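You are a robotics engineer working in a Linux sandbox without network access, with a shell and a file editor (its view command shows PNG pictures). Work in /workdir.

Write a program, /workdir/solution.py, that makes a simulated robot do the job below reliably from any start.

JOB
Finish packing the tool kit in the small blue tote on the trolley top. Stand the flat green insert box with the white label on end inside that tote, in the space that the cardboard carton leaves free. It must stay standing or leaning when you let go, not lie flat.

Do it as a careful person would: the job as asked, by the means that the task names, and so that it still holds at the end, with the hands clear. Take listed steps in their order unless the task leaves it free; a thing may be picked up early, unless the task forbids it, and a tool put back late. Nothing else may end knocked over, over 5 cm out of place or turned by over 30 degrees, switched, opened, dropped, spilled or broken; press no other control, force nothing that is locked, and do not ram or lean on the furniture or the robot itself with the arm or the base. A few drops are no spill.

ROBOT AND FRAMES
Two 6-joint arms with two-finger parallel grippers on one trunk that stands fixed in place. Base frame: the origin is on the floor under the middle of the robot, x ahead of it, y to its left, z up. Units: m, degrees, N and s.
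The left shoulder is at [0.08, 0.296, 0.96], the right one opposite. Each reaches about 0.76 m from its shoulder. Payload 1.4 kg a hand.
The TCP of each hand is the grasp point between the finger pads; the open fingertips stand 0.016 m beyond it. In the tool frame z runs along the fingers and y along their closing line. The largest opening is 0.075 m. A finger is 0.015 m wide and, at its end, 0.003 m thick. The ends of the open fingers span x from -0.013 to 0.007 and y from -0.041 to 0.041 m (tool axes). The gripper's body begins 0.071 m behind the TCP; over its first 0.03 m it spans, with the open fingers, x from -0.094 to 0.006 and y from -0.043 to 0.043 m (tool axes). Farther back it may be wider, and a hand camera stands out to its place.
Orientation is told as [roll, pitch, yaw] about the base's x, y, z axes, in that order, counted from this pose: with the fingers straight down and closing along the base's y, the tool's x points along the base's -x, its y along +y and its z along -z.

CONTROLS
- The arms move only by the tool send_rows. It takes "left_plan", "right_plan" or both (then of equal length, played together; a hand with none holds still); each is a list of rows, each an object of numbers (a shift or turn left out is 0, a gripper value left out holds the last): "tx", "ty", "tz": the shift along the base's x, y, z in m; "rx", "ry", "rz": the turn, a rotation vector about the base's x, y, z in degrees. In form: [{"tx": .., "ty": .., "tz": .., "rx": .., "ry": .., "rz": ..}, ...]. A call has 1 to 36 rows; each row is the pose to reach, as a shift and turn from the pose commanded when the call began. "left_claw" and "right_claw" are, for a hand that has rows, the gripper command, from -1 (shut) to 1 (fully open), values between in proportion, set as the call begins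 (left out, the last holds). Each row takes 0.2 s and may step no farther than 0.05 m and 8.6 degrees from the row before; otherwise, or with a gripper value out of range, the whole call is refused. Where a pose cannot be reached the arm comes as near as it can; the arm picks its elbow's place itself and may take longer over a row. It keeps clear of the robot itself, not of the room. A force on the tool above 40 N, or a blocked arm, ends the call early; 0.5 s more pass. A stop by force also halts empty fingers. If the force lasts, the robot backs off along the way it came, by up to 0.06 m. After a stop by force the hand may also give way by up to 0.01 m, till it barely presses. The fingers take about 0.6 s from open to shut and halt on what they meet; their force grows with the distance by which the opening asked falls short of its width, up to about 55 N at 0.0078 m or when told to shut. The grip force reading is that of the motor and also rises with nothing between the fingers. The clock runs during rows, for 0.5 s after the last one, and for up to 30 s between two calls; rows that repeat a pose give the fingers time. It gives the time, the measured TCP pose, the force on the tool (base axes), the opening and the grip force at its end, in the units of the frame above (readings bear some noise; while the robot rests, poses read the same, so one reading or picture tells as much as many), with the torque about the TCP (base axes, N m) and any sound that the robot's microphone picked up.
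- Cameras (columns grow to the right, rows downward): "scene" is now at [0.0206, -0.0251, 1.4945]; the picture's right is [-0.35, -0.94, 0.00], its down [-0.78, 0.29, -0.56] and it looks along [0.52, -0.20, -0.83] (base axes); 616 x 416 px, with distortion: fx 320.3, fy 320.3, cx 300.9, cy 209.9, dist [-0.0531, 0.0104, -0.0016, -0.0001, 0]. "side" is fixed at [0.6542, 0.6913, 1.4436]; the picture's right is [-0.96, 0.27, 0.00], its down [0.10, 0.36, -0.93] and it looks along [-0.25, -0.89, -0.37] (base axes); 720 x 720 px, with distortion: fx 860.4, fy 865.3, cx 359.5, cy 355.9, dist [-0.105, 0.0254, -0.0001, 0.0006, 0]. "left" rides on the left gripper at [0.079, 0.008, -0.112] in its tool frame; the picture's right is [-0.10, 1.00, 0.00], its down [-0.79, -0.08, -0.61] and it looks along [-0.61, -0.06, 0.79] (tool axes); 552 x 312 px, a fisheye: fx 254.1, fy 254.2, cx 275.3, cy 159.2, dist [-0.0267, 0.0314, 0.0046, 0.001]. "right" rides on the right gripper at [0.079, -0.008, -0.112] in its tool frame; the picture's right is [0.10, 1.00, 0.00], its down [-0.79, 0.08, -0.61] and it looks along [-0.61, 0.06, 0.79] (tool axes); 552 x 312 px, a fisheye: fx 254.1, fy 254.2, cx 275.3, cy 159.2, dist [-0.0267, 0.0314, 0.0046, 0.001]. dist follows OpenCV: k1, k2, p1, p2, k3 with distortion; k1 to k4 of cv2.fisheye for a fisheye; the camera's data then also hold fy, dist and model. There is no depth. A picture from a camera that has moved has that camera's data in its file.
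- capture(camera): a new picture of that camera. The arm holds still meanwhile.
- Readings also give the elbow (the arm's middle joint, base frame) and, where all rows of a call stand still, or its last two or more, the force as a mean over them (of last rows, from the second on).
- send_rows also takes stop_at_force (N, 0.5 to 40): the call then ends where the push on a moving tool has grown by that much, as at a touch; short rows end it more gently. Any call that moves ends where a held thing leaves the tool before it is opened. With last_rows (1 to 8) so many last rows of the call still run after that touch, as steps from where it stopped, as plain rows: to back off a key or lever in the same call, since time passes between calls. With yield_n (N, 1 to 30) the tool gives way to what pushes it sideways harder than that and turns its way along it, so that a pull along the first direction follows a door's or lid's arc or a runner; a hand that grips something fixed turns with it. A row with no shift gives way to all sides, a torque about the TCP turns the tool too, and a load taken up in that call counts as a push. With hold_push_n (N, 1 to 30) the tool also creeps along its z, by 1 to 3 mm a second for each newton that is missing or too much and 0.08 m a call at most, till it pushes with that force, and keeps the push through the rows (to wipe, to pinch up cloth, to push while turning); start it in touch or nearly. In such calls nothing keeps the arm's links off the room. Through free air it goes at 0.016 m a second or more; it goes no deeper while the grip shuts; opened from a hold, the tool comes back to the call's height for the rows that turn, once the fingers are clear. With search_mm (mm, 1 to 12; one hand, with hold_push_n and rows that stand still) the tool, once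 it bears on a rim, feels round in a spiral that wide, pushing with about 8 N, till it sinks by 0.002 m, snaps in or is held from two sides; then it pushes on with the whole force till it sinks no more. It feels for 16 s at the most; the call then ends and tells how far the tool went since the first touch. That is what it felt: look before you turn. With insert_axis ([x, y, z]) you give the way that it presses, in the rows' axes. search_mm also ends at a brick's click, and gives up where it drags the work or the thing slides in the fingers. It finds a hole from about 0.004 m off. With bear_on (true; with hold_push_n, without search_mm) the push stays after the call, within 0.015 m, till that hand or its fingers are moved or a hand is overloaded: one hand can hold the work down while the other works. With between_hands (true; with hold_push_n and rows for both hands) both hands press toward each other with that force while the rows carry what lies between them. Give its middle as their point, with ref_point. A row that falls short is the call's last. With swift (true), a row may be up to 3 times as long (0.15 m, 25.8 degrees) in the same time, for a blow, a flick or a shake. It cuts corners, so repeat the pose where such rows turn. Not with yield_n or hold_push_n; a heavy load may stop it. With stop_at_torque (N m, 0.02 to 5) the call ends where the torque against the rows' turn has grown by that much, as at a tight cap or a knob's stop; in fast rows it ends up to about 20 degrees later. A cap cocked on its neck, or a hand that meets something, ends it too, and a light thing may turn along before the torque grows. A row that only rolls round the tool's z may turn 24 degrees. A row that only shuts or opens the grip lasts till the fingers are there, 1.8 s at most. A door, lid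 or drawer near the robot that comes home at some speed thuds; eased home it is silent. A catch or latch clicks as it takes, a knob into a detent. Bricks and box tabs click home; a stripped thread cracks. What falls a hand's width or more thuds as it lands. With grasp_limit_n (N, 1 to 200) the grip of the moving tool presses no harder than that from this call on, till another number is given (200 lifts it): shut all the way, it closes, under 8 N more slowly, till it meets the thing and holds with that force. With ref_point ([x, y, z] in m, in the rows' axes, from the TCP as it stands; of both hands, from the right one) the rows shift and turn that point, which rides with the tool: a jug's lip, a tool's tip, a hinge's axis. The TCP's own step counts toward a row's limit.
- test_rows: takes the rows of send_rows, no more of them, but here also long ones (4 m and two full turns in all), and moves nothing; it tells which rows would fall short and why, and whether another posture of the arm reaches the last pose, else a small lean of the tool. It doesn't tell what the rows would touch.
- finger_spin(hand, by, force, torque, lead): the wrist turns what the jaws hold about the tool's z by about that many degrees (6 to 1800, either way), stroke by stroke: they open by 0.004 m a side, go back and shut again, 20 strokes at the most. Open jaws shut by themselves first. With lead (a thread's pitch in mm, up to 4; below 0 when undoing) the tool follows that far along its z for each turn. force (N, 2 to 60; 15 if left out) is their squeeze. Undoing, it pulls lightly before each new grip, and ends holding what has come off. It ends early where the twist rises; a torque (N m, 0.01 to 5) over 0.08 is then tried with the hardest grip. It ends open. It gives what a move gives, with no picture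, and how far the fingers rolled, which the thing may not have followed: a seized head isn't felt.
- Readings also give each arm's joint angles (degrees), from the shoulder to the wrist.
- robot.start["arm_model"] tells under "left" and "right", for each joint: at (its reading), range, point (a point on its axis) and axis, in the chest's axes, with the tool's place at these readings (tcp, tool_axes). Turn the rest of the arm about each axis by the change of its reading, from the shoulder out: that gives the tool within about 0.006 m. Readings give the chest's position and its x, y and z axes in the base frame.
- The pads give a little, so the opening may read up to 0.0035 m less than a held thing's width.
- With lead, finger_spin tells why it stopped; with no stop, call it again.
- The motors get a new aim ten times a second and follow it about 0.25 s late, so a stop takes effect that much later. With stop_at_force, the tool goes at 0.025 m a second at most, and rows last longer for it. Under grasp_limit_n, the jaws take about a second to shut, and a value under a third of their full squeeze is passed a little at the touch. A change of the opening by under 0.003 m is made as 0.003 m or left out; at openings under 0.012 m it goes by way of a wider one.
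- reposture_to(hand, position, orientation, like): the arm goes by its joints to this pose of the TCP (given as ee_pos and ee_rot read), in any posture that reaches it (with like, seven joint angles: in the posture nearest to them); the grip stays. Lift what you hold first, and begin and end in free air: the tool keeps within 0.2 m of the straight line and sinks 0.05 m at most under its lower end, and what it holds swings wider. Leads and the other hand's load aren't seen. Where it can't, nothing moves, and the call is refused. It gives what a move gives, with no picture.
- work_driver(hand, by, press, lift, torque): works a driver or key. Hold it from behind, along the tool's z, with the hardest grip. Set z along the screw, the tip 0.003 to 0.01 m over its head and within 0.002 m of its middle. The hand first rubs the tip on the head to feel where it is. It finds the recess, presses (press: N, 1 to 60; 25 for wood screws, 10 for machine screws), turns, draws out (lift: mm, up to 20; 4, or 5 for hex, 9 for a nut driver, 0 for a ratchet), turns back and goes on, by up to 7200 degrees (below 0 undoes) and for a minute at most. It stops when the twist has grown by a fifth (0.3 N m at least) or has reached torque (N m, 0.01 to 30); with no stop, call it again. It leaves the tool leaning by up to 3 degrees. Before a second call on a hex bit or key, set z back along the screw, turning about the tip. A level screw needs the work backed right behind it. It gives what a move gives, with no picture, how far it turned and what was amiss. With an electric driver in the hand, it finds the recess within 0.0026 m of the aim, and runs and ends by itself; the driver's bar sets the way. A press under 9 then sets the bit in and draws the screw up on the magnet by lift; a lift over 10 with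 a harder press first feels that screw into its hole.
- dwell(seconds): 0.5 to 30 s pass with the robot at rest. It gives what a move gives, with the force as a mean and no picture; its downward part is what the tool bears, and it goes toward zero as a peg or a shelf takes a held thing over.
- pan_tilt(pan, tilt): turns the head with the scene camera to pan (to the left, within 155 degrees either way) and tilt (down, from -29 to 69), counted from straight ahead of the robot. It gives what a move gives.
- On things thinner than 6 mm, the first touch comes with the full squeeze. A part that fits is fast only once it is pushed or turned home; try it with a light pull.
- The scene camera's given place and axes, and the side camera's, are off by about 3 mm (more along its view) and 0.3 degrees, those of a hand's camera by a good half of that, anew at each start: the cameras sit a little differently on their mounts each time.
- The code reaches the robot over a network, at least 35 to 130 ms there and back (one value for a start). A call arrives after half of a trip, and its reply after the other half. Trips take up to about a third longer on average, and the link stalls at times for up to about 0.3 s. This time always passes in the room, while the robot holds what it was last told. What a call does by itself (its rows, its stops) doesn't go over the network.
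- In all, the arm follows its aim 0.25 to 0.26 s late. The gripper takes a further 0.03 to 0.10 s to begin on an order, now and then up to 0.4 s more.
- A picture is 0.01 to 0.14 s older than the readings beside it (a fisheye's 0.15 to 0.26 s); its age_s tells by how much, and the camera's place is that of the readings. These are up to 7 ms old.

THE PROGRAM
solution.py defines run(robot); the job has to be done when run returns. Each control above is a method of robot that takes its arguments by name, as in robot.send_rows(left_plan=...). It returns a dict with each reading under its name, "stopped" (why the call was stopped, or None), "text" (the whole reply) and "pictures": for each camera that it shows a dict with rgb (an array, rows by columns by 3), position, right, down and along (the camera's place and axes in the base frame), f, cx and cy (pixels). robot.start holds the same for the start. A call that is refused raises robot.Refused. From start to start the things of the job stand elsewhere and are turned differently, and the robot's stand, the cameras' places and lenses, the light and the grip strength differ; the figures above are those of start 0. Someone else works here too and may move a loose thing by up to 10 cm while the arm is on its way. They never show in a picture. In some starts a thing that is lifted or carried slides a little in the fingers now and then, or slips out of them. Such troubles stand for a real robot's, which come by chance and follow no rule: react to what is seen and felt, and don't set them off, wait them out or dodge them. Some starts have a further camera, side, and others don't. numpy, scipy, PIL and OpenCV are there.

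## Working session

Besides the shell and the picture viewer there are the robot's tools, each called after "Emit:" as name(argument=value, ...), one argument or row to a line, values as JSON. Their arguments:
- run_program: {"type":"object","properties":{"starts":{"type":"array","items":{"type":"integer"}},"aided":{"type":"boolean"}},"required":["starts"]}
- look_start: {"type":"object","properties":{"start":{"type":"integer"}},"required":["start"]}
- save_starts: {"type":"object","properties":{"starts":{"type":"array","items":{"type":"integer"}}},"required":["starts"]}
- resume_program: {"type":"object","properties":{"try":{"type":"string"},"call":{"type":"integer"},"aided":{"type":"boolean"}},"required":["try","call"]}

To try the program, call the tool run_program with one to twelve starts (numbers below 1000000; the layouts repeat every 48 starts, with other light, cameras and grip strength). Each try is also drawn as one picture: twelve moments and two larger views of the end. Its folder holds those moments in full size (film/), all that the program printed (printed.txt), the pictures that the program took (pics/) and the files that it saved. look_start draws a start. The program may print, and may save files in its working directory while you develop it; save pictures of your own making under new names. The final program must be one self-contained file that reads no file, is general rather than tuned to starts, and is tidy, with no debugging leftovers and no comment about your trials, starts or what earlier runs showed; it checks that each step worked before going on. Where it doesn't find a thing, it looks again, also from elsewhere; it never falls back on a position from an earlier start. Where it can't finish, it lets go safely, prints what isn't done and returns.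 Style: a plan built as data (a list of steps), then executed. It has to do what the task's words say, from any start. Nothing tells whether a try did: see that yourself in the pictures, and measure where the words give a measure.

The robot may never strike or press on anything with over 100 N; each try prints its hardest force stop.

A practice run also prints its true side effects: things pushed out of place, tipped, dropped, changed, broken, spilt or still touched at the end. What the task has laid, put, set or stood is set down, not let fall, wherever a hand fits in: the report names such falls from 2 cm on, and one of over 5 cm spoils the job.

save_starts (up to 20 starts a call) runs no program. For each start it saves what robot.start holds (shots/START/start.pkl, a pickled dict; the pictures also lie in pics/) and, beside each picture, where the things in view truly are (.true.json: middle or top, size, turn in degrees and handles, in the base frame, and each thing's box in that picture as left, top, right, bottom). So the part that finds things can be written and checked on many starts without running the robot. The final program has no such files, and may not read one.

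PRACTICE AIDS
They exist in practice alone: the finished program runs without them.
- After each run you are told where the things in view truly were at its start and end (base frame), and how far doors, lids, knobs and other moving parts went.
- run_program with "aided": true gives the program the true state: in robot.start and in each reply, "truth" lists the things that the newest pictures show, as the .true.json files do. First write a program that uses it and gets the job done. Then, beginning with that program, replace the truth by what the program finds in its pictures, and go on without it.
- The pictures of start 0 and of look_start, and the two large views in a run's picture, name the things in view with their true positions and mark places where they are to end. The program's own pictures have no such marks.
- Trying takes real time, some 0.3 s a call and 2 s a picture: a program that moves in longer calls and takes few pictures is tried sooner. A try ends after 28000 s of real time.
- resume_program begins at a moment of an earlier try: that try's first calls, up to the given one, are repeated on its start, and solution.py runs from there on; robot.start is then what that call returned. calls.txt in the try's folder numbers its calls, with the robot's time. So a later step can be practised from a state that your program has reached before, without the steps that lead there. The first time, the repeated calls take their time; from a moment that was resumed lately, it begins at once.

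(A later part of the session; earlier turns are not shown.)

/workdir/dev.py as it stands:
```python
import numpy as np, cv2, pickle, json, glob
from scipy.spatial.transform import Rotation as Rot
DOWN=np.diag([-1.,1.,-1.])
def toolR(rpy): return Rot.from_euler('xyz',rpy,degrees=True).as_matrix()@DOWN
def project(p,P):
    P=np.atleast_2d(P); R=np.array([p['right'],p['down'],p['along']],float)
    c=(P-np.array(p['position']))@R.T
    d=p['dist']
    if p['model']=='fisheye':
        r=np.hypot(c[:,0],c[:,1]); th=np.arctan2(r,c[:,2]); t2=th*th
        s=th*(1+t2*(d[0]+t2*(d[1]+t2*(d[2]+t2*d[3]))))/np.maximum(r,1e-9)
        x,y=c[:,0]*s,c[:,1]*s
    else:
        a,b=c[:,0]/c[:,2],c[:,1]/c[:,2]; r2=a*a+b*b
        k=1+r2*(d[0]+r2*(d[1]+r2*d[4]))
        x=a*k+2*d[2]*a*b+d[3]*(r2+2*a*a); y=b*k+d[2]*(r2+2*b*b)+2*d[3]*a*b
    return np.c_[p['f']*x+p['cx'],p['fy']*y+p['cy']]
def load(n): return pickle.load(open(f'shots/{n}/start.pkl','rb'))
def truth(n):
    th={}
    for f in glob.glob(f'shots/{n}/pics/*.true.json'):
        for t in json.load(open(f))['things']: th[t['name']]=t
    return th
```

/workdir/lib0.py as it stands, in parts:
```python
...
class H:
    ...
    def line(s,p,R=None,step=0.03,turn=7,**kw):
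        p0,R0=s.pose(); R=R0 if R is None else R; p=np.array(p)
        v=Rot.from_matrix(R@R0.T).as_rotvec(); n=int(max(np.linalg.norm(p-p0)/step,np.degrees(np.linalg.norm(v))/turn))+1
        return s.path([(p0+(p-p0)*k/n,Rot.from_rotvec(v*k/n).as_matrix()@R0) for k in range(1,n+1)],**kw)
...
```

View /workdir/pics/m1.png

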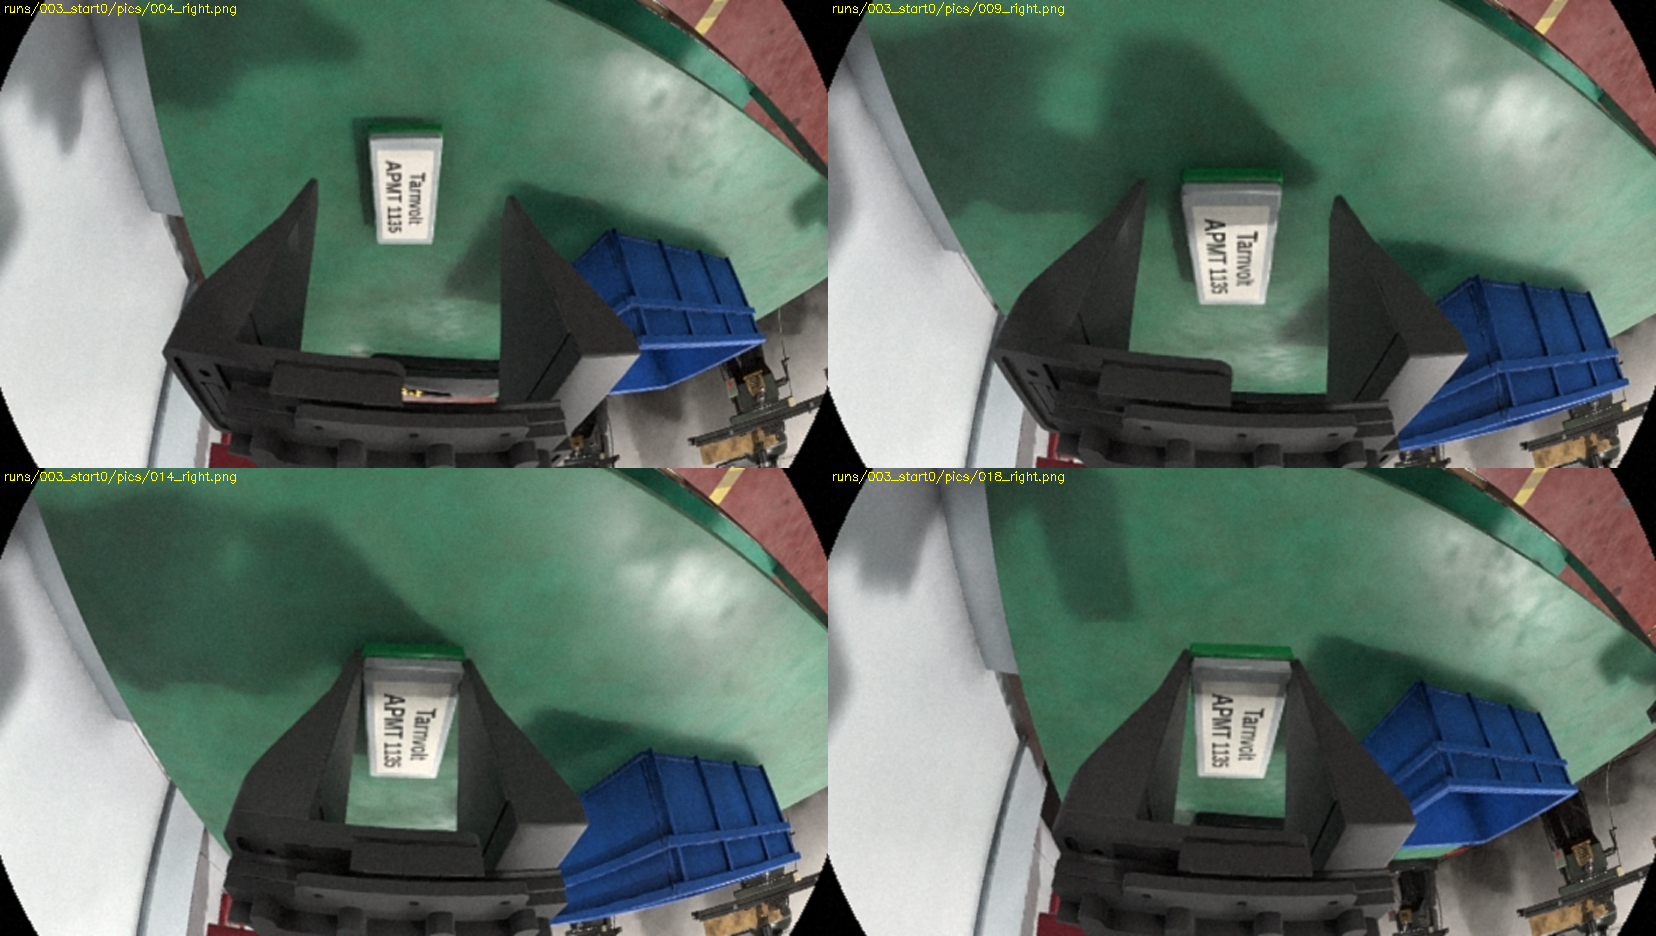

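```bash
cd /workdir; cat >> dev.py <<'E'
def cuboid(c,size,yaw):
    R=Rot.from_euler('z',yaw,degrees=True).as_matrix()
    V=np.array([[x,y,z] for z in(-.5,.5) for x,y in((-.5,-.5),(.5,-.5),(.5,.5),(-.5,.5))])*size@R.T+c
    return [(V[a],V[b]) for a,b in [(0,1),(1,2),(2,3),(3,0),(4,5),(5,6),(6,7),(7,4),(0,4),(1,5),(2,6),(3,7)]]
def draw(im,p,segs,K=1,col=(0,255,255),off=(0,0)):
    for a,b in segs:
        u=(project(p,np.linspace(a,b,12))-off+.5)*K-.5
        cv2.polylines(im,[np.round(u*16).astype(np.int32)],False,col,1,cv2.LINE_AA,4)
def big(p,K=2): return cv2.resize(p['rgb'][:,:,::-1].copy(),None,fx=K,fy=K,interpolation=cv2.INTER_CUBIC)
E
cat > t1.py <<'E'
from dev import *
L=pickle.load(open('runs/003_start0/log.pkl','rb'))
print(L[0].keys(), L[0]['pictures'].keys())
ims=[]
T=truth(0)
for i in (0,3):
    p=L[i]['pictures']['right']; im=big(p,3)
    for n in ('carbide insert box','small parts tote'):
        t=T[n]; draw(im,p,cuboid(np.array(t['centre']),t['size'],t['yaw']),3)
    R=toolR(L[i].get('right_ee_rot',[0,0,0])) if 'right_ee_rot' in L[i] else None
    ims.append(im[150:,400:])
cv2.imwrite('pics/m1.png',np.vstack(ims))
E
python3 t1.py
```

```text
dict_keys(['stopped', 'text', 'taken', 'truth', 'pictures']) dict_keys(['right'])
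```

View /workdir/pics/m1.png

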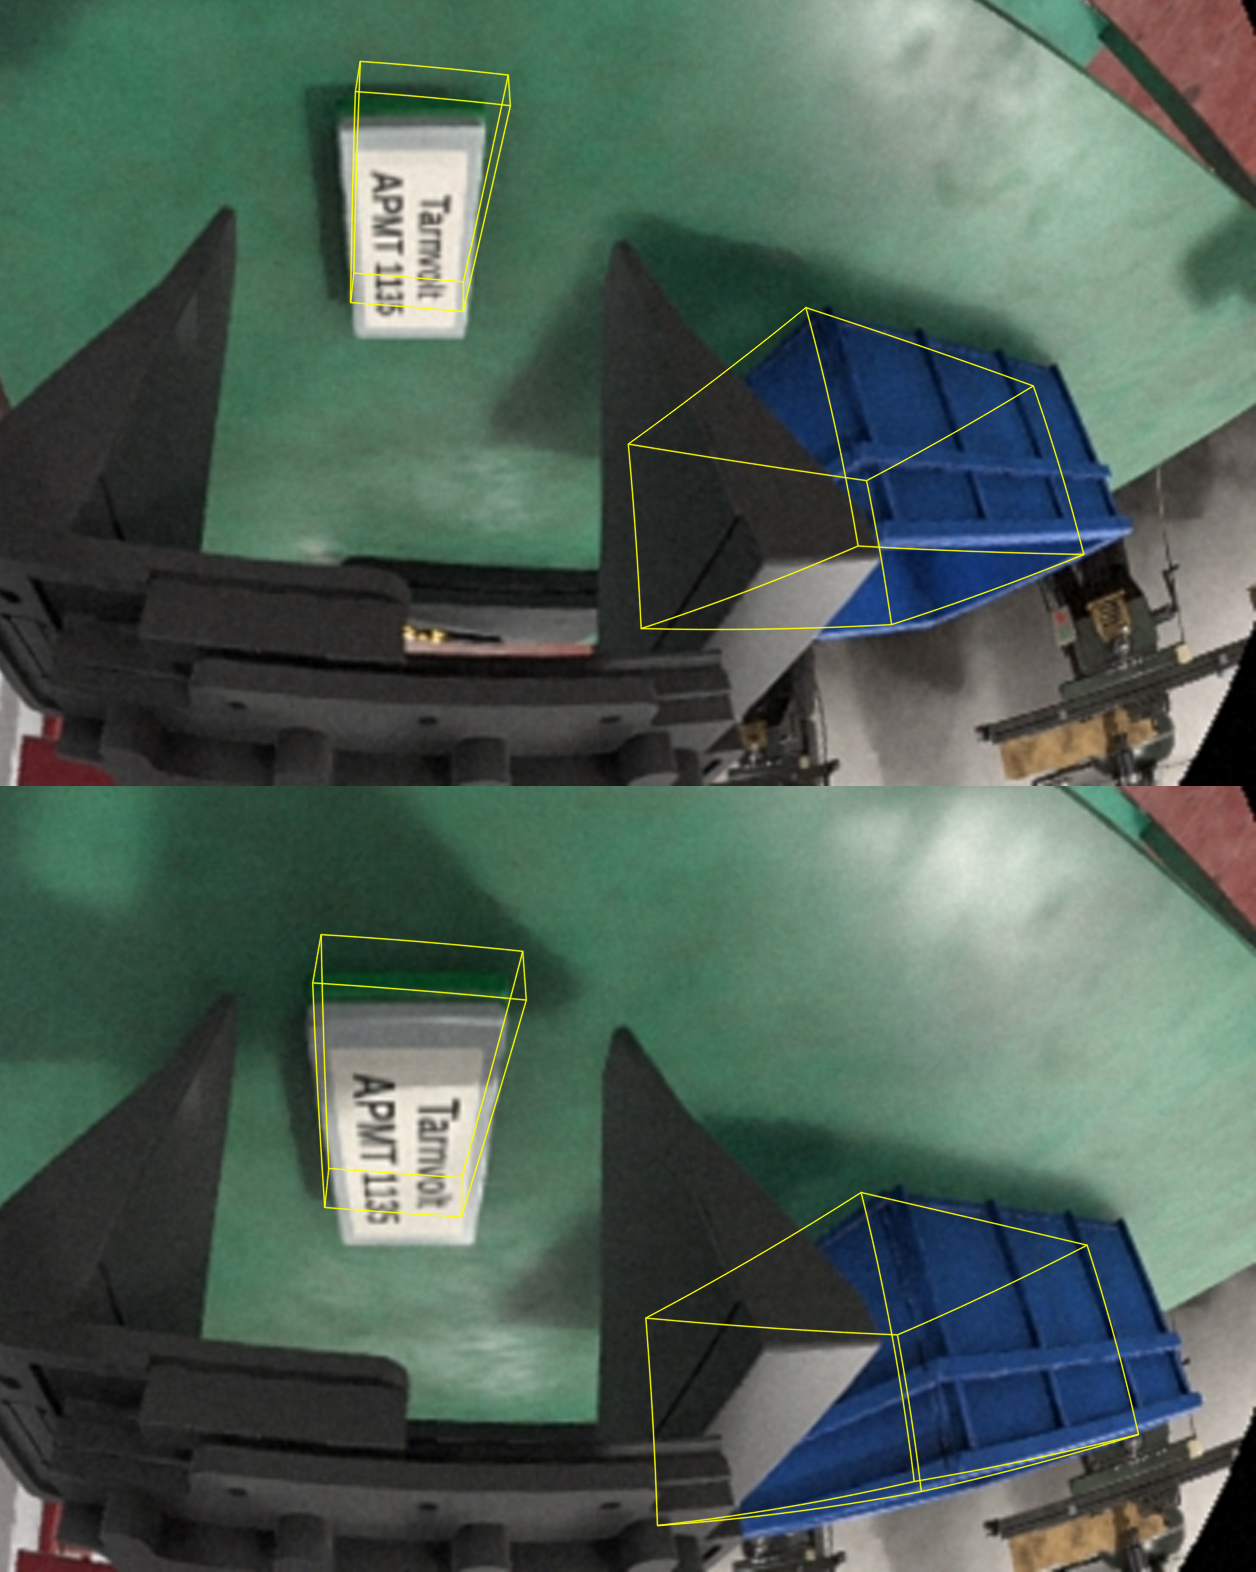

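```bash
cd /workdir; cat > t1.py <<'E'
from dev import *
ims=[]
for n in (4,11):
    s=load(n); p=s['pictures']['scene']
    xs=np.arange(1.05,0.15,-0.001); ys=np.arange(0.2,-0.7,-0.001)
    X,Y=np.meshgrid(xs,ys,indexing='ij'); u=project(p,np.c_[X.ravel(),Y.ravel(),np.full(X.size,0.9)]).astype(np.float32).reshape(*X.shape,2)
    im=cv2.remap(p['rgb'][:,:,::-1],u[...,0],u[...,1],cv2.INTER_CUBIC)
    for x in np.arange(0.2,1.05,0.1): r=int(round((1.05-x)*1000)); cv2.line(im,(0,r),(899,r),(0,255,255),1); cv2.putText(im,'%.1f'%x,(0,r),0,.5,(0,0,255),1)
    for y in np.arange(-0.6,0.2,0.1): c=int(round((0.2-y)*1000)); cv2.line(im,(c,0),(c,899),(0,255,255),1); cv2.putText(im,'%.1f'%y,(c,15),0,.5,(0,0,255),1)
    ims.append(im)
cv2.imwrite('pics/m1.png',np.hstack(ims))
# hand in wrist picture
L=pickle.load(open('runs/003_start0/log.pkl','rb'))
p=dict(L[0]['pictures']['right'])
def unproj(p,uv):
    x=(uv[0]-p['cx'])/p['f']; y=(uv[1]-p['cy'])/p['fy']; td=np.hypot(x,y); th=td; d=p['dist']
    for _ in range(9): t2=th*th; th=td/(1+t2*(d[0]+t2*(d[1]+t2*(d[2]+t2*d[3]))))
    return np.array([x/td*np.sin(th),y/td*np.sin(th),np.cos(th)])
A=np.array([[0.10,1,0],[-.79,.08,-.61],[-.61,.06,.79]]); C=np.array([.079,-.008,-.112])
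for name,uv in dict(tipL=(315/1.5,180/1.5),tipR=(512/1.5,197/1.5),baseL=(163/1.5,352/1.5),baseR=(640/1.5,353/1.5),innerL=(302/1.5,350/1.5),innerR=(500/1.5,375/1.5)).items():
    r=unproj(p,uv)@A
    print(name,[np.round(C+r*(x-C[0])/r[0],4) for x in (0.007,0.0)])
E
python3 t1.py
```

```text
tipL [array([ 0.007 , -0.0388,  0.0131]), array([ 0.    , -0.0418,  0.0253])]
tipR [array([0.007 , 0.0384, 0.0132]), array([0.    , 0.0429, 0.0253])]
baseL [array([ 0.007 , -0.0606, -0.0702]), array([ 0.    , -0.0658, -0.0661])]
baseR [array([ 0.007 ,  0.0619, -0.0617]), array([ 0.    ,  0.0687, -0.0568])]
innerL [array([ 0.007 , -0.0263, -0.0632]), array([ 0.    , -0.0281, -0.0585])]
innerR [array([ 0.007 ,  0.0192, -0.0668]), array([ 0.    ,  0.0218, -0.0624])]
```

View /workdir/pics/m1.png

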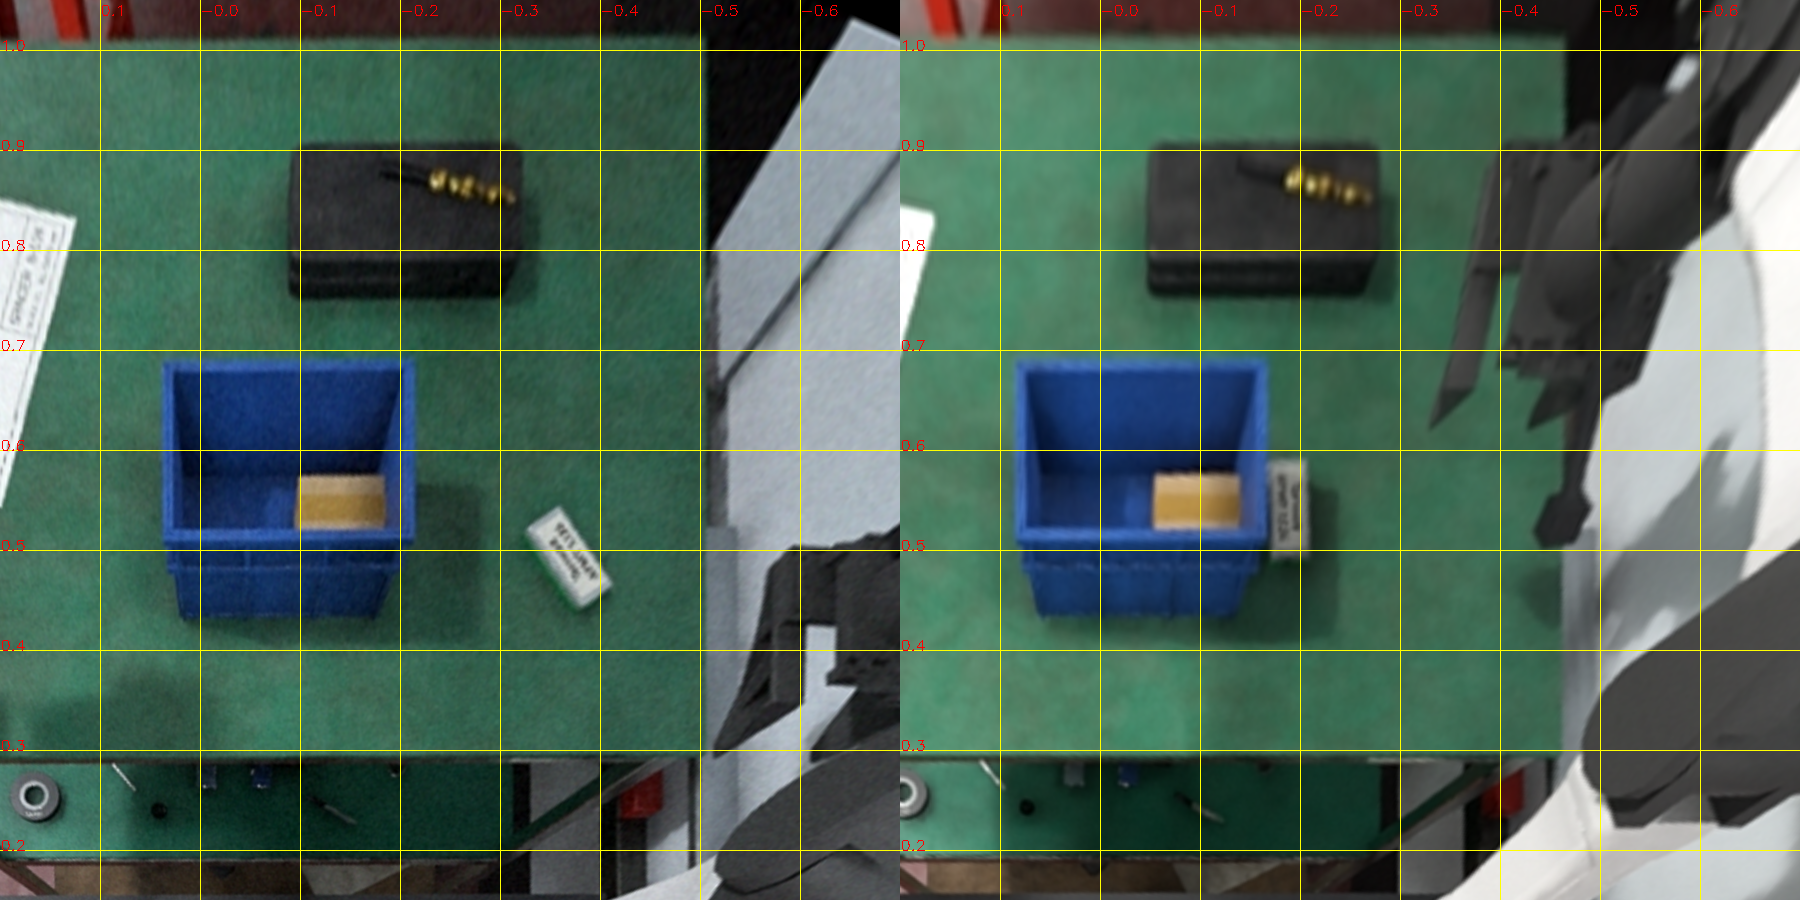

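```bash
cd /workdir; cat > t1.py <<'E'
from dev import *
ims=[]
for n,name,half,K in ((1,'carbide insert box',45,8),(7,'small parts tote',180,2),(6,'carbide insert box',60,6),(0,'small parts tote',120,3)):
    s=load(n); p=s['pictures']['side']; t=truth(n)[name]
    u=project(p,np.array(t['centre']))[0].astype(int); x0,y0=u[0]-half,min(u[1]-half,720-2*half)
    im=cv2.resize(p['rgb'][y0:y0+2*half,x0:x0+2*half,::-1].copy(),None,fx=K,fy=K,interpolation=cv2.INTER_CUBIC)
    im=(255*(im/255.)**0.7).astype(np.uint8)
    draw(im,p,cuboid(np.array(t['centre']),t['size'],t['yaw']),K,off=(x0,y0))
    ims.append(im)
cv2.imwrite('pics/m1.png',np.vstack([np.hstack(ims[:2]),np.hstack(ims[2:])]))
E
python3 t1.py
```

```text
(no output)
```

View /workdir/pics/m1.png

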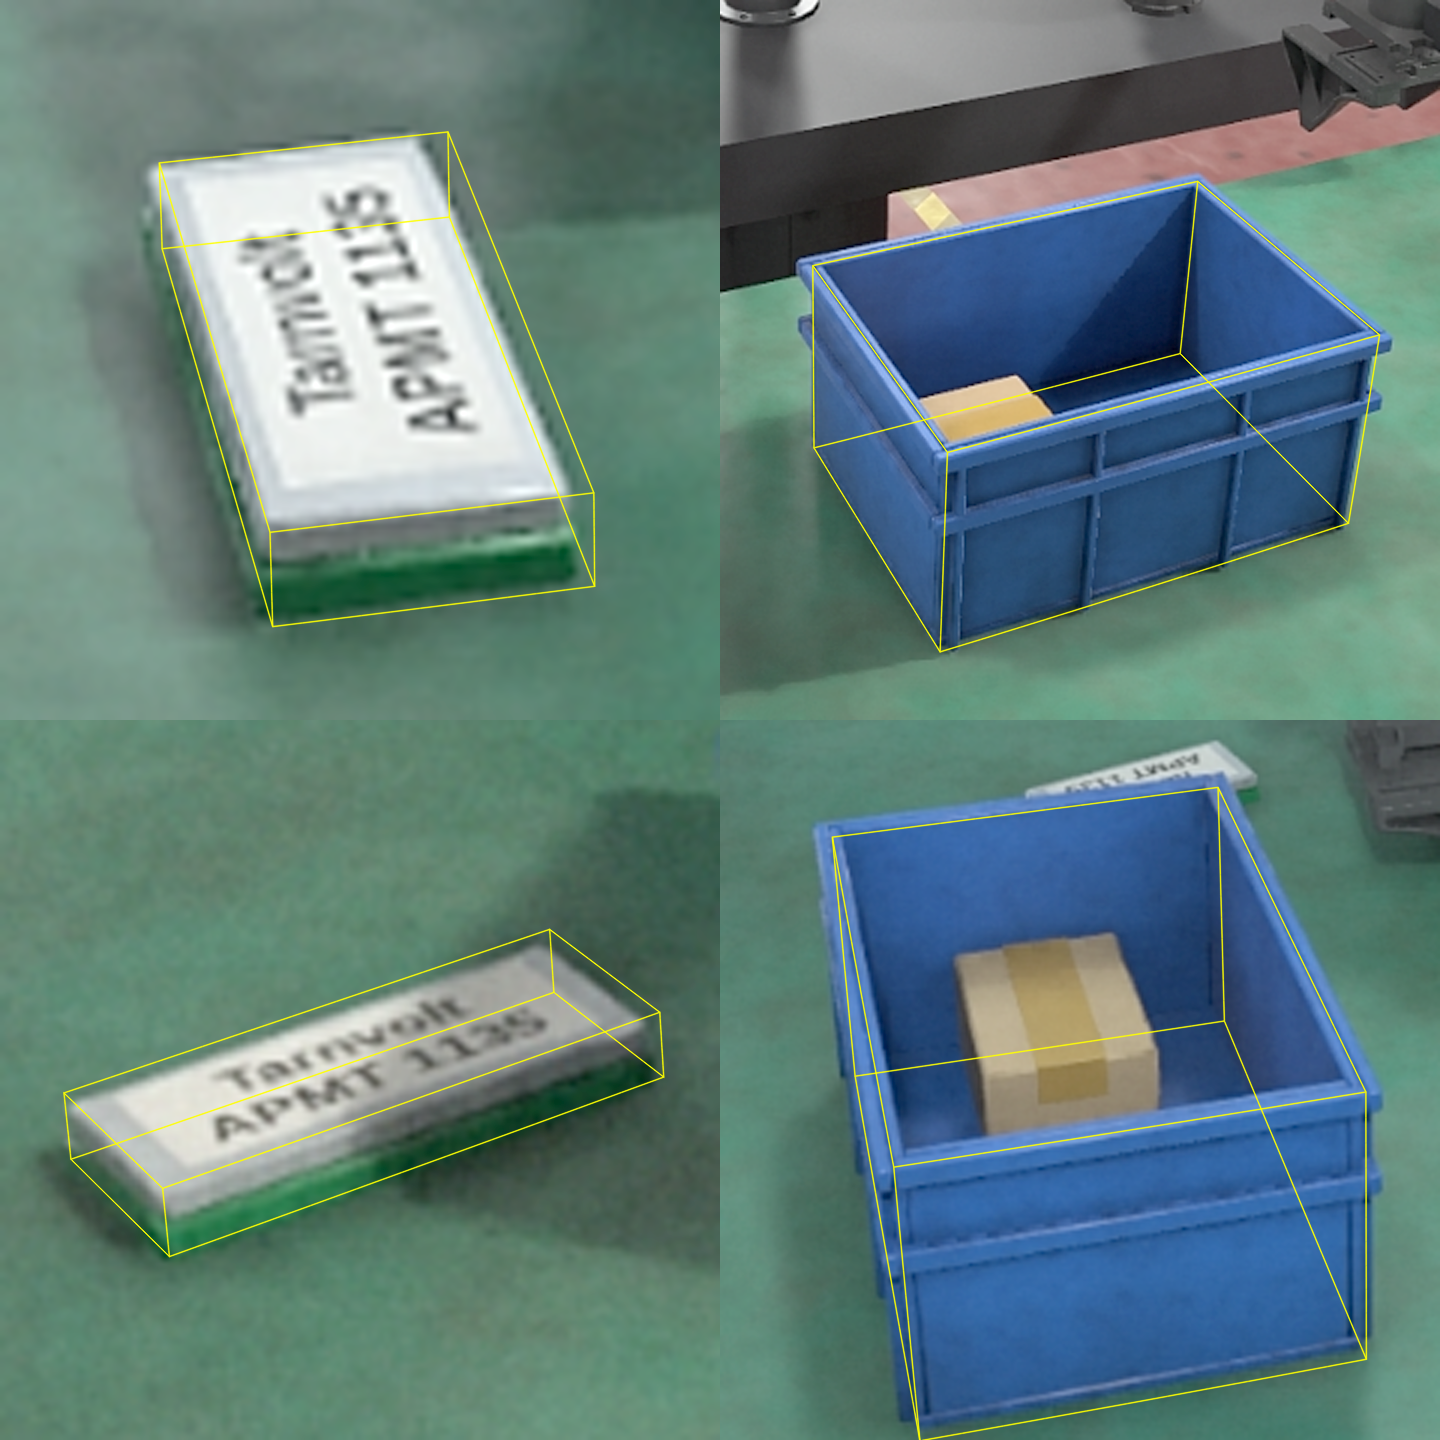

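```bash
mkdir -p /workdir/src; cd /workdir; cat > src/a_head.py <<'E'
"""Stand the insert box on end in the tote, leaning on a wall beside the carton.

The right hand takes the lying box across its width near one end, tips it
upright, sets its foot on the tote's floor and lets it lean on the wall. A box
that lies where this grip is out of reach is first raked nearer or set down
again at a better place. Each round looks, builds a list of steps and runs it.

Poses are 4 x 4 matrices in the base frame. Units are metres and degrees.
"""
from collections import namedtuple
from itertools import product

import cv2
import numpy as np
from scipy.spatial.transform import Rotation

# The work place. The box's frame has x along it and z out of its label.
TOP = 0.900
BOX = np.array([0.096, 0.040, 0.013])
LID = np.array([0.094, 0.038, 0.0055])
TOTE = np.array([0.200, 0.140, 0.100])
RIM = np.array([0.208, 0.148, 0.008])
TOTE_INSIDE = np.array([0.194, 0.134])
TOTE_FLOOR = TOP + 0.005
CARTON_HEIGHT = 0.040


# ---------------------------------------------------------------- geometry

def turn(axis, angle):
    """Poses that turn about one axis; angle may be an array."""
    a = np.radians(angle)
    i, j = {"x": (1, 2), "y": (2, 0), "z": (0, 1)}[axis]
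    pose = np.tile(np.eye(4), np.shape(a) + (1, 1))
    pose[..., i, i] = pose[..., j, j] = np.cos(a)
    pose[..., j, i] = np.sin(a)
    pose[..., i, j] = -np.sin(a)
    return pose


def shift(x=0.0, y=0.0, z=0.0):
    """Poses that only shift; the arguments may be arrays."""
    offset = np.stack(np.broadcast_arrays(x, y, z), axis=-1)
    pose = np.tile(np.eye(4), offset.shape[:-1] + (1, 1))
    pose[..., :3, 3] = offset
    return pose


def place(pose, points):
    """Points given in a frame (or in many), told in its parent frame."""
    return points @ np.swapaxes(pose[..., :3, :3], -1, -2) + pose[..., None, :3, 3]


def nudged(pose, change):
    """The pose shifted by change[:3] and turned on the spot by change[3:]."""
    new = pose.copy()
    new[:3, :3] = Rotation.from_rotvec(change[3:], degrees=True).as_matrix() @ pose[:3, :3]
    new[:3, 3] += change[:3]
    return new


def difference(pose, origin):
    """The change that nudges origin onto pose."""
    spin = Rotation.from_matrix(pose[:3, :3] @ origin[:3, :3].T).as_rotvec(degrees=True)
    return np.r_[pose[:3, 3] - origin[:3, 3], spin]


def heading(pose):
    return np.degrees(np.arctan2(pose[1, 0], pose[0, 0]))


def grid(*ranges):
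    """All combinations of the ranges, as one array for each of them."""
    return np.array(list(product(*ranges)), float).T


def cuboid(size, centre=(0, 0, 0)):
    """The four lower and the four upper corners."""
    ring = [(-1, -1), (1, -1), (1, 1), (-1, 1)]
    return np.array([(x, y, z) for z in (-1, 1) for x, y in ring]) * np.divide(size, 2) + centre


E
cat > src/b_vision.py <<'E'
# ------------------------------------------------------------------ vision

FACES = [(3, 2, 1, 0), (4, 5, 6, 7), (0, 1, 5, 4), (1, 2, 6, 5), (2, 3, 7, 6), (3, 0, 4, 7)]
LID_CORNERS = cuboid(LID, (0, 0, (BOX[2] - LID[2]) / 2))
TOTE_CORNERS = np.r_[cuboid(TOTE + (0.002, 0.002, 0), (0, 0, TOTE[2] / 2))[:4],
                     cuboid(RIM, (0, 0, TOTE[2] - RIM[2] / 2))[4:]]
CELL = 0.002
WORK_AREA = (0.15, 1.10, -0.65, 0.55)
ON_THE_TOP = (0.05, 0.05, 0.0002, 0.05, 0.05, 20)


def project(picture, points):
    """Pixel places of points in the base frame; NaN for those out of sight."""
    axes = np.array([picture["right"], picture["down"], picture["along"]])
    x, y, z = np.moveaxis((points - np.asarray(picture["position"])) @ axes.T, -1, 0)
    k = picture["dist"]
    radius = np.hypot(x, y) + 1e-9
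    angle = np.arctan2(radius, z)
    if picture["model"] == "fisheye":
        scale = angle * np.polyval([k[3], k[2], k[1], k[0], 1], angle ** 2) / radius
        u, v = x * scale, y * scale
    else:
        a, b = x / np.maximum(z, 1e-3), y / np.maximum(z, 1e-3)
        r2 = a * a + b * b
        scale = np.polyval([k[4], k[1], k[0], 1], r2)
        u = a * scale + 2 * k[2] * a * b + k[3] * (r2 + 2 * a * a)
        v = b * scale + k[2] * (r2 + 2 * b * b) + 2 * k[3] * a * b
    pixels = np.stack([picture["f"] * u + picture["cx"], picture["fy"] * v + picture["cy"]], -1)
    return np.where((angle < 1.05)[..., None], pixels, np.nan)


def sample(image, pixels):
    """The image's values at an array of pixel places; NaN outside it."""
    at = np.nan_to_num(pixels, nan=-9).astype(np.float32)
    return cv2.remap(np.float32(image), at[..., 0], at[..., 1], cv2.INTER_LINEAR,
                     borderValue=(np.nan,) * 3)


def top_view(picture, height, area=WORK_AREA):
    """The points of a level plane and the colours that the picture shows there."""
    x, y = np.meshgrid(np.arange(*area[:2], CELL), np.arange(*area[2:], CELL), indexing="ij")
    points = np.stack([x, y, np.full_like(x, height)], -1)
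    return points, sample(picture["rgb"], project(picture, points))


def tints(colours):
    """Red and blue against green as log ratios, which a shadow leaves alone."""
    logs = np.log(np.float32(colours) + 8)
    return logs[..., 0] - logs[..., 1], logs[..., 2] - logs[..., 1]


def is_blue(colours):
    red, blue = tints(colours)
    return (blue > 0.35) & (red < -0.2)


def is_mat(colours):
    red, blue = tints(colours)
    return (red < -0.25) & (blue < 0.1) & (colours[..., 1] > 25)


def is_card(colours):
    red, blue = tints(colours)
    return (red > 0.05) & (blue < -0.2) & (colours[..., 0] > 50)


def paleness(colours, mat_red):
    """1 on the label and the clear lid, 0 on the mat, the tote and the hand."""
    red, blue = tints(colours)
    neutral = np.clip((red + 0.42) / 0.2, 0, 1) * (red < 0.25) * (np.abs(blue) < 0.35)
    bright = np.clip((colours[..., 0] / mat_red - 0.9) / 0.8, 0, 1)
    return np.nan_to_num(neutral * bright)


def blobs(mask):
    """The connected patches of a mask, largest first."""
    mask = cv2.morphologyEx(np.uint8(mask), cv2.MORPH_OPEN, np.ones((3, 3), np.uint8))
    _, labels, stats, _ = cv2.connectedComponentsWithStats(mask)
    return [labels == k + 1 for k in np.argsort(-stats[1:, cv2.CC_STAT_AREA])[:4]]


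def outline(corners, pose, eye):
    """Points along the edges that bound a body seen from eye, and their directions."""
    at = place(pose, corners)
    edges = set()
    for face in FACES:
        a, b, c = at[list(face[:3])]
        if np.cross(b - a, c - b) @ (eye - a) > 0:
            edges ^= {frozenset(pair) for pair in zip(face, face[1:] + face[:1])}
    points, ways = [], []
    for a, b in (corners[sorted(edge)] for edge in edges):
        length = np.linalg.norm(b - a)
        if length > 0.02:
            points.append(a + np.linspace(0.1, 0.9, 10 + int(length / 0.01))[:, None] * (b - a))
            ways.append(np.tile((b - a) / length, (len(points[-1]), 1)))
    return np.concatenate(points), np.concatenate(ways)


def fit_outline(picture, image, corners, guess, spread, reach):
    """Fit a body to the edges of an image that is brighter on it than round it.

    spread tells how far each of the six coordinates may stray from the guess,
    and reach how many pixels off the edges may be. Returns the pose and the
    share of the outline that lies on an edge.
    """
    image = cv2.GaussianBlur(np.float32(image), (0, 0), 0.7)
    spread, change = np.array(spread), np.zeros(6)
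    probes = np.diag([1e-4] * 3 + [0.05] * 3)
    for span in np.geomspace(reach, 2, 6):
        pose = nudged(guess, change)
        points, ways = outline(corners, pose, np.asarray(picture["position"]))
        pixels = project(picture, place(pose, points))
        along = project(picture, place(pose, points + 1e-3 * ways)) - pixels
        along /= np.linalg.norm(along, axis=1, keepdims=True)
        out = along[:, ::-1] * (1, -1)
        middle = project(picture, place(pose, corners).mean(0))
        out *= np.sign(np.sum(out * (pixels - middle), 1, keepdims=True))
        steps = np.arange(-span - 0.5, span + 0.6, 0.25)
        rays = pixels[:, None] + steps[:, None] * out[:, None]
        profile = sum(sample(image, rays + k * along[:, None]) for k in (-1, 0, 1)) / 3
        drop = np.nan_to_num(profile[:, :-4] - profile[:, 4:])
        peak = np.argmax(drop * np.exp(-0.5 * (steps[2:-2] / span) ** 2), 1)
        peak = np.clip(peak, 1, drop.shape[1] - 2)
        before, strength, after = (drop[np.arange(len(peak)), peak + k] for k in (-1, 0, 1))
        between = 0.125 * (before - after) / np.minimum(before + after - 2 * strength, -1e-6)
        seen = strength > 4
        edge = (pixels + (steps[2 + peak] + np.clip(between, -0.25, 0.25))[:, None] * out)[seen]

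        def misses(trial):
            pixels = project(picture, place(nudged(guess, trial), points[seen]))
            return np.nan_to_num(np.sum((edge - pixels) * out[seen], 1))

        for _ in range(4):
            miss = misses(change)
            slope = np.stack([(miss - misses(change + p)) / p.sum() for p in probes], 1)
            weight = np.minimum(strength[seen] / 12, 1) / (1 + (miss / (0.25 * span)) ** 2)
            change += np.linalg.solve(slope.T * weight @ slope + np.diag(spread ** -2.0),
                                      slope.T @ (weight * miss) - change / spread ** 2)
    return nudged(guess, change), np.sum(np.abs(misses(change)) < 1) / len(points)


def find_top(picture):
    """The outline of the trolley's green top, or None."""
    points, colours = top_view(picture, TOP)
    mat = is_mat(colours) & (colours[..., 1] > 0.62 * np.nanmedian(colours[is_mat(colours), 1]))
    found = blobs(cv2.erode(np.uint8(mat), np.ones((5, 5), np.uint8)))
    if not found or found[0].sum() * CELL ** 2 < 0.1:
        return None
    return cv2.convexHull(np.float32(points[found[0], :2]))[:, 0]


def find_tote(picture):
    """The pose of the middle of the tote's foot, with x along it, or None."""
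    points, colours = top_view(picture, TOP + TOTE[2])
    blue = is_blue(colours)
    for blob in blobs(blue | is_card(colours) & False):
        seen = np.float32(points[blob, :2])
        if not 0.015 < len(seen) * CELL ** 2 < 0.09:
            continue
        hull = cv2.convexHull(seen)[:, 0]
        ways = turn("z", np.arange(0, 360, 7.5))[:, :2, 0]
        eye = np.asarray(picture["position"])
        squeeze = (eye[2] - TOP - TOTE[2]) / (eye[2] - TOP - TOTE_CORNERS[:, 2:])
        best = None
        for yaw in range(0, 180, 3):
            pose = shift(*hull.mean(0), TOP) @ turn("z", yaw)
            for _ in range(3):
                drawn = eye[:2] + (place(pose, TOTE_CORNERS)[:, :2] - eye[:2]) * squeeze
                gaps = (hull @ ways.T).max(0) - (drawn @ ways.T).max(0)
                pose[:2, 3] += 2 * gaps @ ways / len(ways)
            if best is None or np.abs(gaps).mean() < best[0]:
                best = np.abs(gaps).mean(), pose
        rgb = np.float32(picture["rgb"])
        pose, share = fit_outline(picture, rgb[..., 2] - rgb[..., 1], TOTE_CORNERS, best[1], ON_THE_TOP, 7)
        if share > 0.6:
            return pose
    return None


def find_carton(picture, tote):
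    """The stretch of the tote's length that the carton takes up, or None."""
    x, y = np.meshgrid(*(np.arange(-half, half, CELL) for half in TOTE_INSIDE / 2), indexing="ij")
    inside = np.stack([x, y, np.full_like(x, TOTE_FLOOR - TOP + CARTON_HEIGHT)], -1)
    found = blobs(is_card(sample(picture["rgb"], project(picture, place(tote, inside)))))
    if not found or found[0].sum() * CELL ** 2 < 0.0004:
        return None
    return x[found[0]].min(), x[found[0]].max()


def match_box(picture, area=WORK_AREA, allowed=None):
    """The pose of the best match for the lying box's pale top, and its score."""
    points, colours = top_view(picture, TOP + BOX[2], area)
    mat = is_mat(colours)
    if mat.sum() < 200:
        return None, 0
    pale = np.float32(paleness(colours, max(np.median(colours[mat, 0]), 35)))
    steps = np.arange(-34, 35) * CELL
    cells = np.stack(np.meshgrid(steps, steps, indexing="ij"), -1)
    best = None, 0
    for yaw in range(0, 180, 6):
        beyond = (np.abs(cells @ turn("z", yaw)[:2, :2]) - LID[:2] / 2).max(-1)
        core, ring = beyond < -0.002, (beyond > 0.004) & (beyond < 0.012)
        score = cv2.filter2D(pale, -1, np.float32(core / core.sum() - ring / ring.sum()))
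        at = np.unravel_index(np.argmax(score), score.shape)
        if score[at] > best[1]:
            best = shift(*points[at][:2], TOP + BOX[2] / 2) @ turn("z", yaw), score[at]
    return best


def lid_image(picture):
    rgb = np.float32(picture["rgb"])
    return np.minimum(rgb[..., 0], rgb[..., 2])


E
cat > t2.py <<'E'
exec(open('src/a_head.py').read()+open('src/b_vision.py').read())
import dev,time
np.set_printoptions(precision=3,suppress=True,linewidth=200)
for n in range(20):
    s=dev.load(n); T=dev.truth(n)
    for c in ('scene','side'):
        p=s['pictures'][c]; t0=time.time()
        tote=find_tote(p); tt=T['small parts tote']; bt=T['carbide insert box']
        line=f'{n} {c:5s}'
        if tote is not None: line+=f' tote {np.round((tote[:2,3]-tt["centre"][:2])*1000)} {heading(tote)%180:.1f} carton {np.round(find_carton(p,tote) or 0,3)}'
        if c=='scene':
            top=find_top(p); line+=f' top {top[:,0].min()-tt["centre"][0]:.3f} {top[:,1].min()-tt["centre"][1]:.3f}'
        b,sc=match_box(p)
        b2,sh=fit_outline(p,lid_image(p),LID_CORNERS,b,ON_THE_TOP,4)
        print(line,'| box %.2f %.2f'%(sc,sh),np.round((b2[:2,3]-bt['centre'][:2])*1000),'%.1f'%((heading(b2)-bt['yaw']+90)%180-90),'%.1fs'%(time.time()-t0))
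E
python3 t2.py 2>&1 | tail -50
```

```text
0 scene tote [1. 2.] 90.4 carton [-0.091 -0.017] top -0.206 -0.417 | box 0.64 0.44 [-19. 715.] -82.1 0.4s
0 side  tote [ 1. -6.] 91.1 carton [-0.093  0.015] | box 0.73 0.44 [-229.    5.] 52.7 0.3s
1 scene tote [4. 1.] 89.9 carton [-0.093 -0.015] top -0.206 -0.425 | box 1.00 0.92 [ 6. -1.] 0.6 0.4s
1 side  tote [-3. -1.] 89.7 carton 0 | box 0.94 0.61 [ 1. -3.] 0.8 0.3s
2 scene tote [ 6. -1.] 90.3 carton [-0.093 -0.017] top -0.204 -0.429 | box 0.74 0.52 [1. 2.] -10.9 0.4s
2 side  tote [-9. -1.] 90.7 carton 0 | box 0.93 0.86 [-8. -4.] 0.3 0.4s
3 scene tote [3. 2.] 89.8 carton [-0.091 -0.017] top -0.206 -0.419 | box 1.00 0.80 [3. 1.] 0.3 0.4s
3 side  tote [ 2. -1.] 90.0 carton 0 | box 0.97 0.77 [5. 0.] 0.3 0.4s
4 scene tote [4. 3.] 90.3 carton [-0.093 -0.015] top -0.204 -0.421 | box 1.00 1.00 [5. 2.] 1.2 0.4s
4 side  tote [-12.   1.] 89.1 carton 0 | box 0.91 0.78 [-11.  -3.] 1.2 0.3s
5 scene tote [-5. -1.] 90.3 carton [-0.091 -0.017] top -0.212 -0.421 | box 0.95 0.92 [-3.  1.] -0.2 0.4s
5 side  tote [ 8. -0.] 91.4 carton 0 | box 0.99 0.89 [11.  2.] -1.1 0.3s
6 scene tote [8. 4.] 89.9 carton [-0.093 -0.017] top -0.200 -0.419 | box 0.95 0.92 [9. 2.] 0.7 0.4s
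6 side  tote [ 2. -1.] 90.2 carton 0 | box 0.93 0.91 [5. 1.] 0.5 0.3s
7 scene tote [ 6. -4.] 90.5 carton [-0.093 -0.017] top -0.204 -0.429 | box 1.00 0.92 [ 7. -7.] 0.7 0.4s
7 side  tote [-3.  1.] 89.9 carton [-0.065 -0.017] | box 0.64 0.89 [-3. -0.] 0.7 0.3s
8 scene tote [4. 3.] 90.1 carton [-0.091 -0.015] top -0.204 -0.417 | box 0.97 1.00 [4. 5.] 0.0 0.4s
8 side  tote [ 2. -1.] 90.3 carton 0 | box 1.00 0.97 [4. 1.] 0.4 0.3s
9 scene tote [2. 6.] 90.5 carton [-0.091 -0.015] top -0.206 -0.413 | box 0.69 0.30 [-442.  824.] 17.4 0.4s
9 side  tote [2. 0.] 89.0 carton 0 | box 0.99 0.92 [3. 0.] -0.2 0.4s
10 scene tote [2. 3.] 90.2 carton [-0.091 -0.015] top -0.204 -0.415 | box 0.83 0.48 [ 26. 721.] 82.9 0.4s
10 side  tote [-4. -3.] 89.0 carton 0 | box 0.88 0.91 [-4. -3.] -0.3 0.4s
11 scene tote [ 5. -5.] 90.0 carton [-0.091 -0.015] top -0.202 -0.427 | box 0.76 0.89 [ 5. -6.] -1.7 0.4s
11 side  tote [-2.  1.] 89.6 carton 0 | box 0.78 0.97 [3. 2.] 0.2 0.4s
12 scene tote [ 2. -1.] 90.4 carton [-0.093 -0.017] top -0.206 -0.427 | box 0.99 0.92 [ 5. -3.] 0.8 0.4s
12 side  tote [-7. -5.] 90.6 carton 0 | box 0.97 0.73 [-4. -4.] 1.0 0.3s
13 scene tote [-1.  1.] 90.2 carton [-0.091 -0.015] top -0.208 -0.421 | box 0.69 0.25 [-234.  701.] 25.2 0.4s
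13 side  tote [-8.  1.] 89.8 carton 0 | box 0.99 0.98 [-7.  0.] 0.2 0.3s
14 scene tote [-5.  3.] 90.3 carton [-0.093 -0.017] top -0.212 -0.421 | box 0.61 0.42 [-404.  -63.] -4.0 0.4s
14 side  | box 0.99 0.75 [ 4. -1.] 0.3 0.3s
15 scene tote [-2. -2.] 89.9 carton [-0.091 -0.017] top -0.210 -0.425 | box 1.00 0.95 [-3. -2.] 0.1 0.4s
15 side  tote [-1. -2.] 90.3 carton [-0.089 -0.015] | box 0.96 0.80 [ 0. -0.] 0.1 0.3s
16 scene tote [1. 2.] 90.3 carton [-0.093 -0.015] top -0.206 -0.421 | box 1.00 0.78 [3. 0.] 4.1 0.4s
16 side  tote [-3.  1.] 90.3 carton 0 | box 0.98 0.95 [1. 1.] 1.1 0.3s
17 scene tote [-2.  1.] 90.1 carton [-0.091 -0.017] top -0.210 -0.421 | box 1.00 0.81 [-0.  2.] -0.4 0.4s
17 side  tote [ 1. -2.] 90.0 carton 0 | box 0.95 0.81 [ 3. -2.] -0.4 0.3s
18 scene tote [3. 1.] 89.7 carton [-0.093 -0.015] top -0.204 -0.423 | box 0.86 0.48 [ 22. 677.] 69.2 0.4s
18 side  tote [-1. -2.] 89.9 carton 0 | box 0.95 0.97 [ 1. -1.] 0.1 0.3s
19 scene tote [3. 1.] 89.9 carton [-0.093 -0.015] top -0.204 -0.423 | box 0.88 0.47 [-78. 878.] 76.6 0.4s
19 side  tote [ 0. -2.] 89.7 carton 0 | box 0.97 0.84 [ 2. -2.] -0.6 0.4s
```

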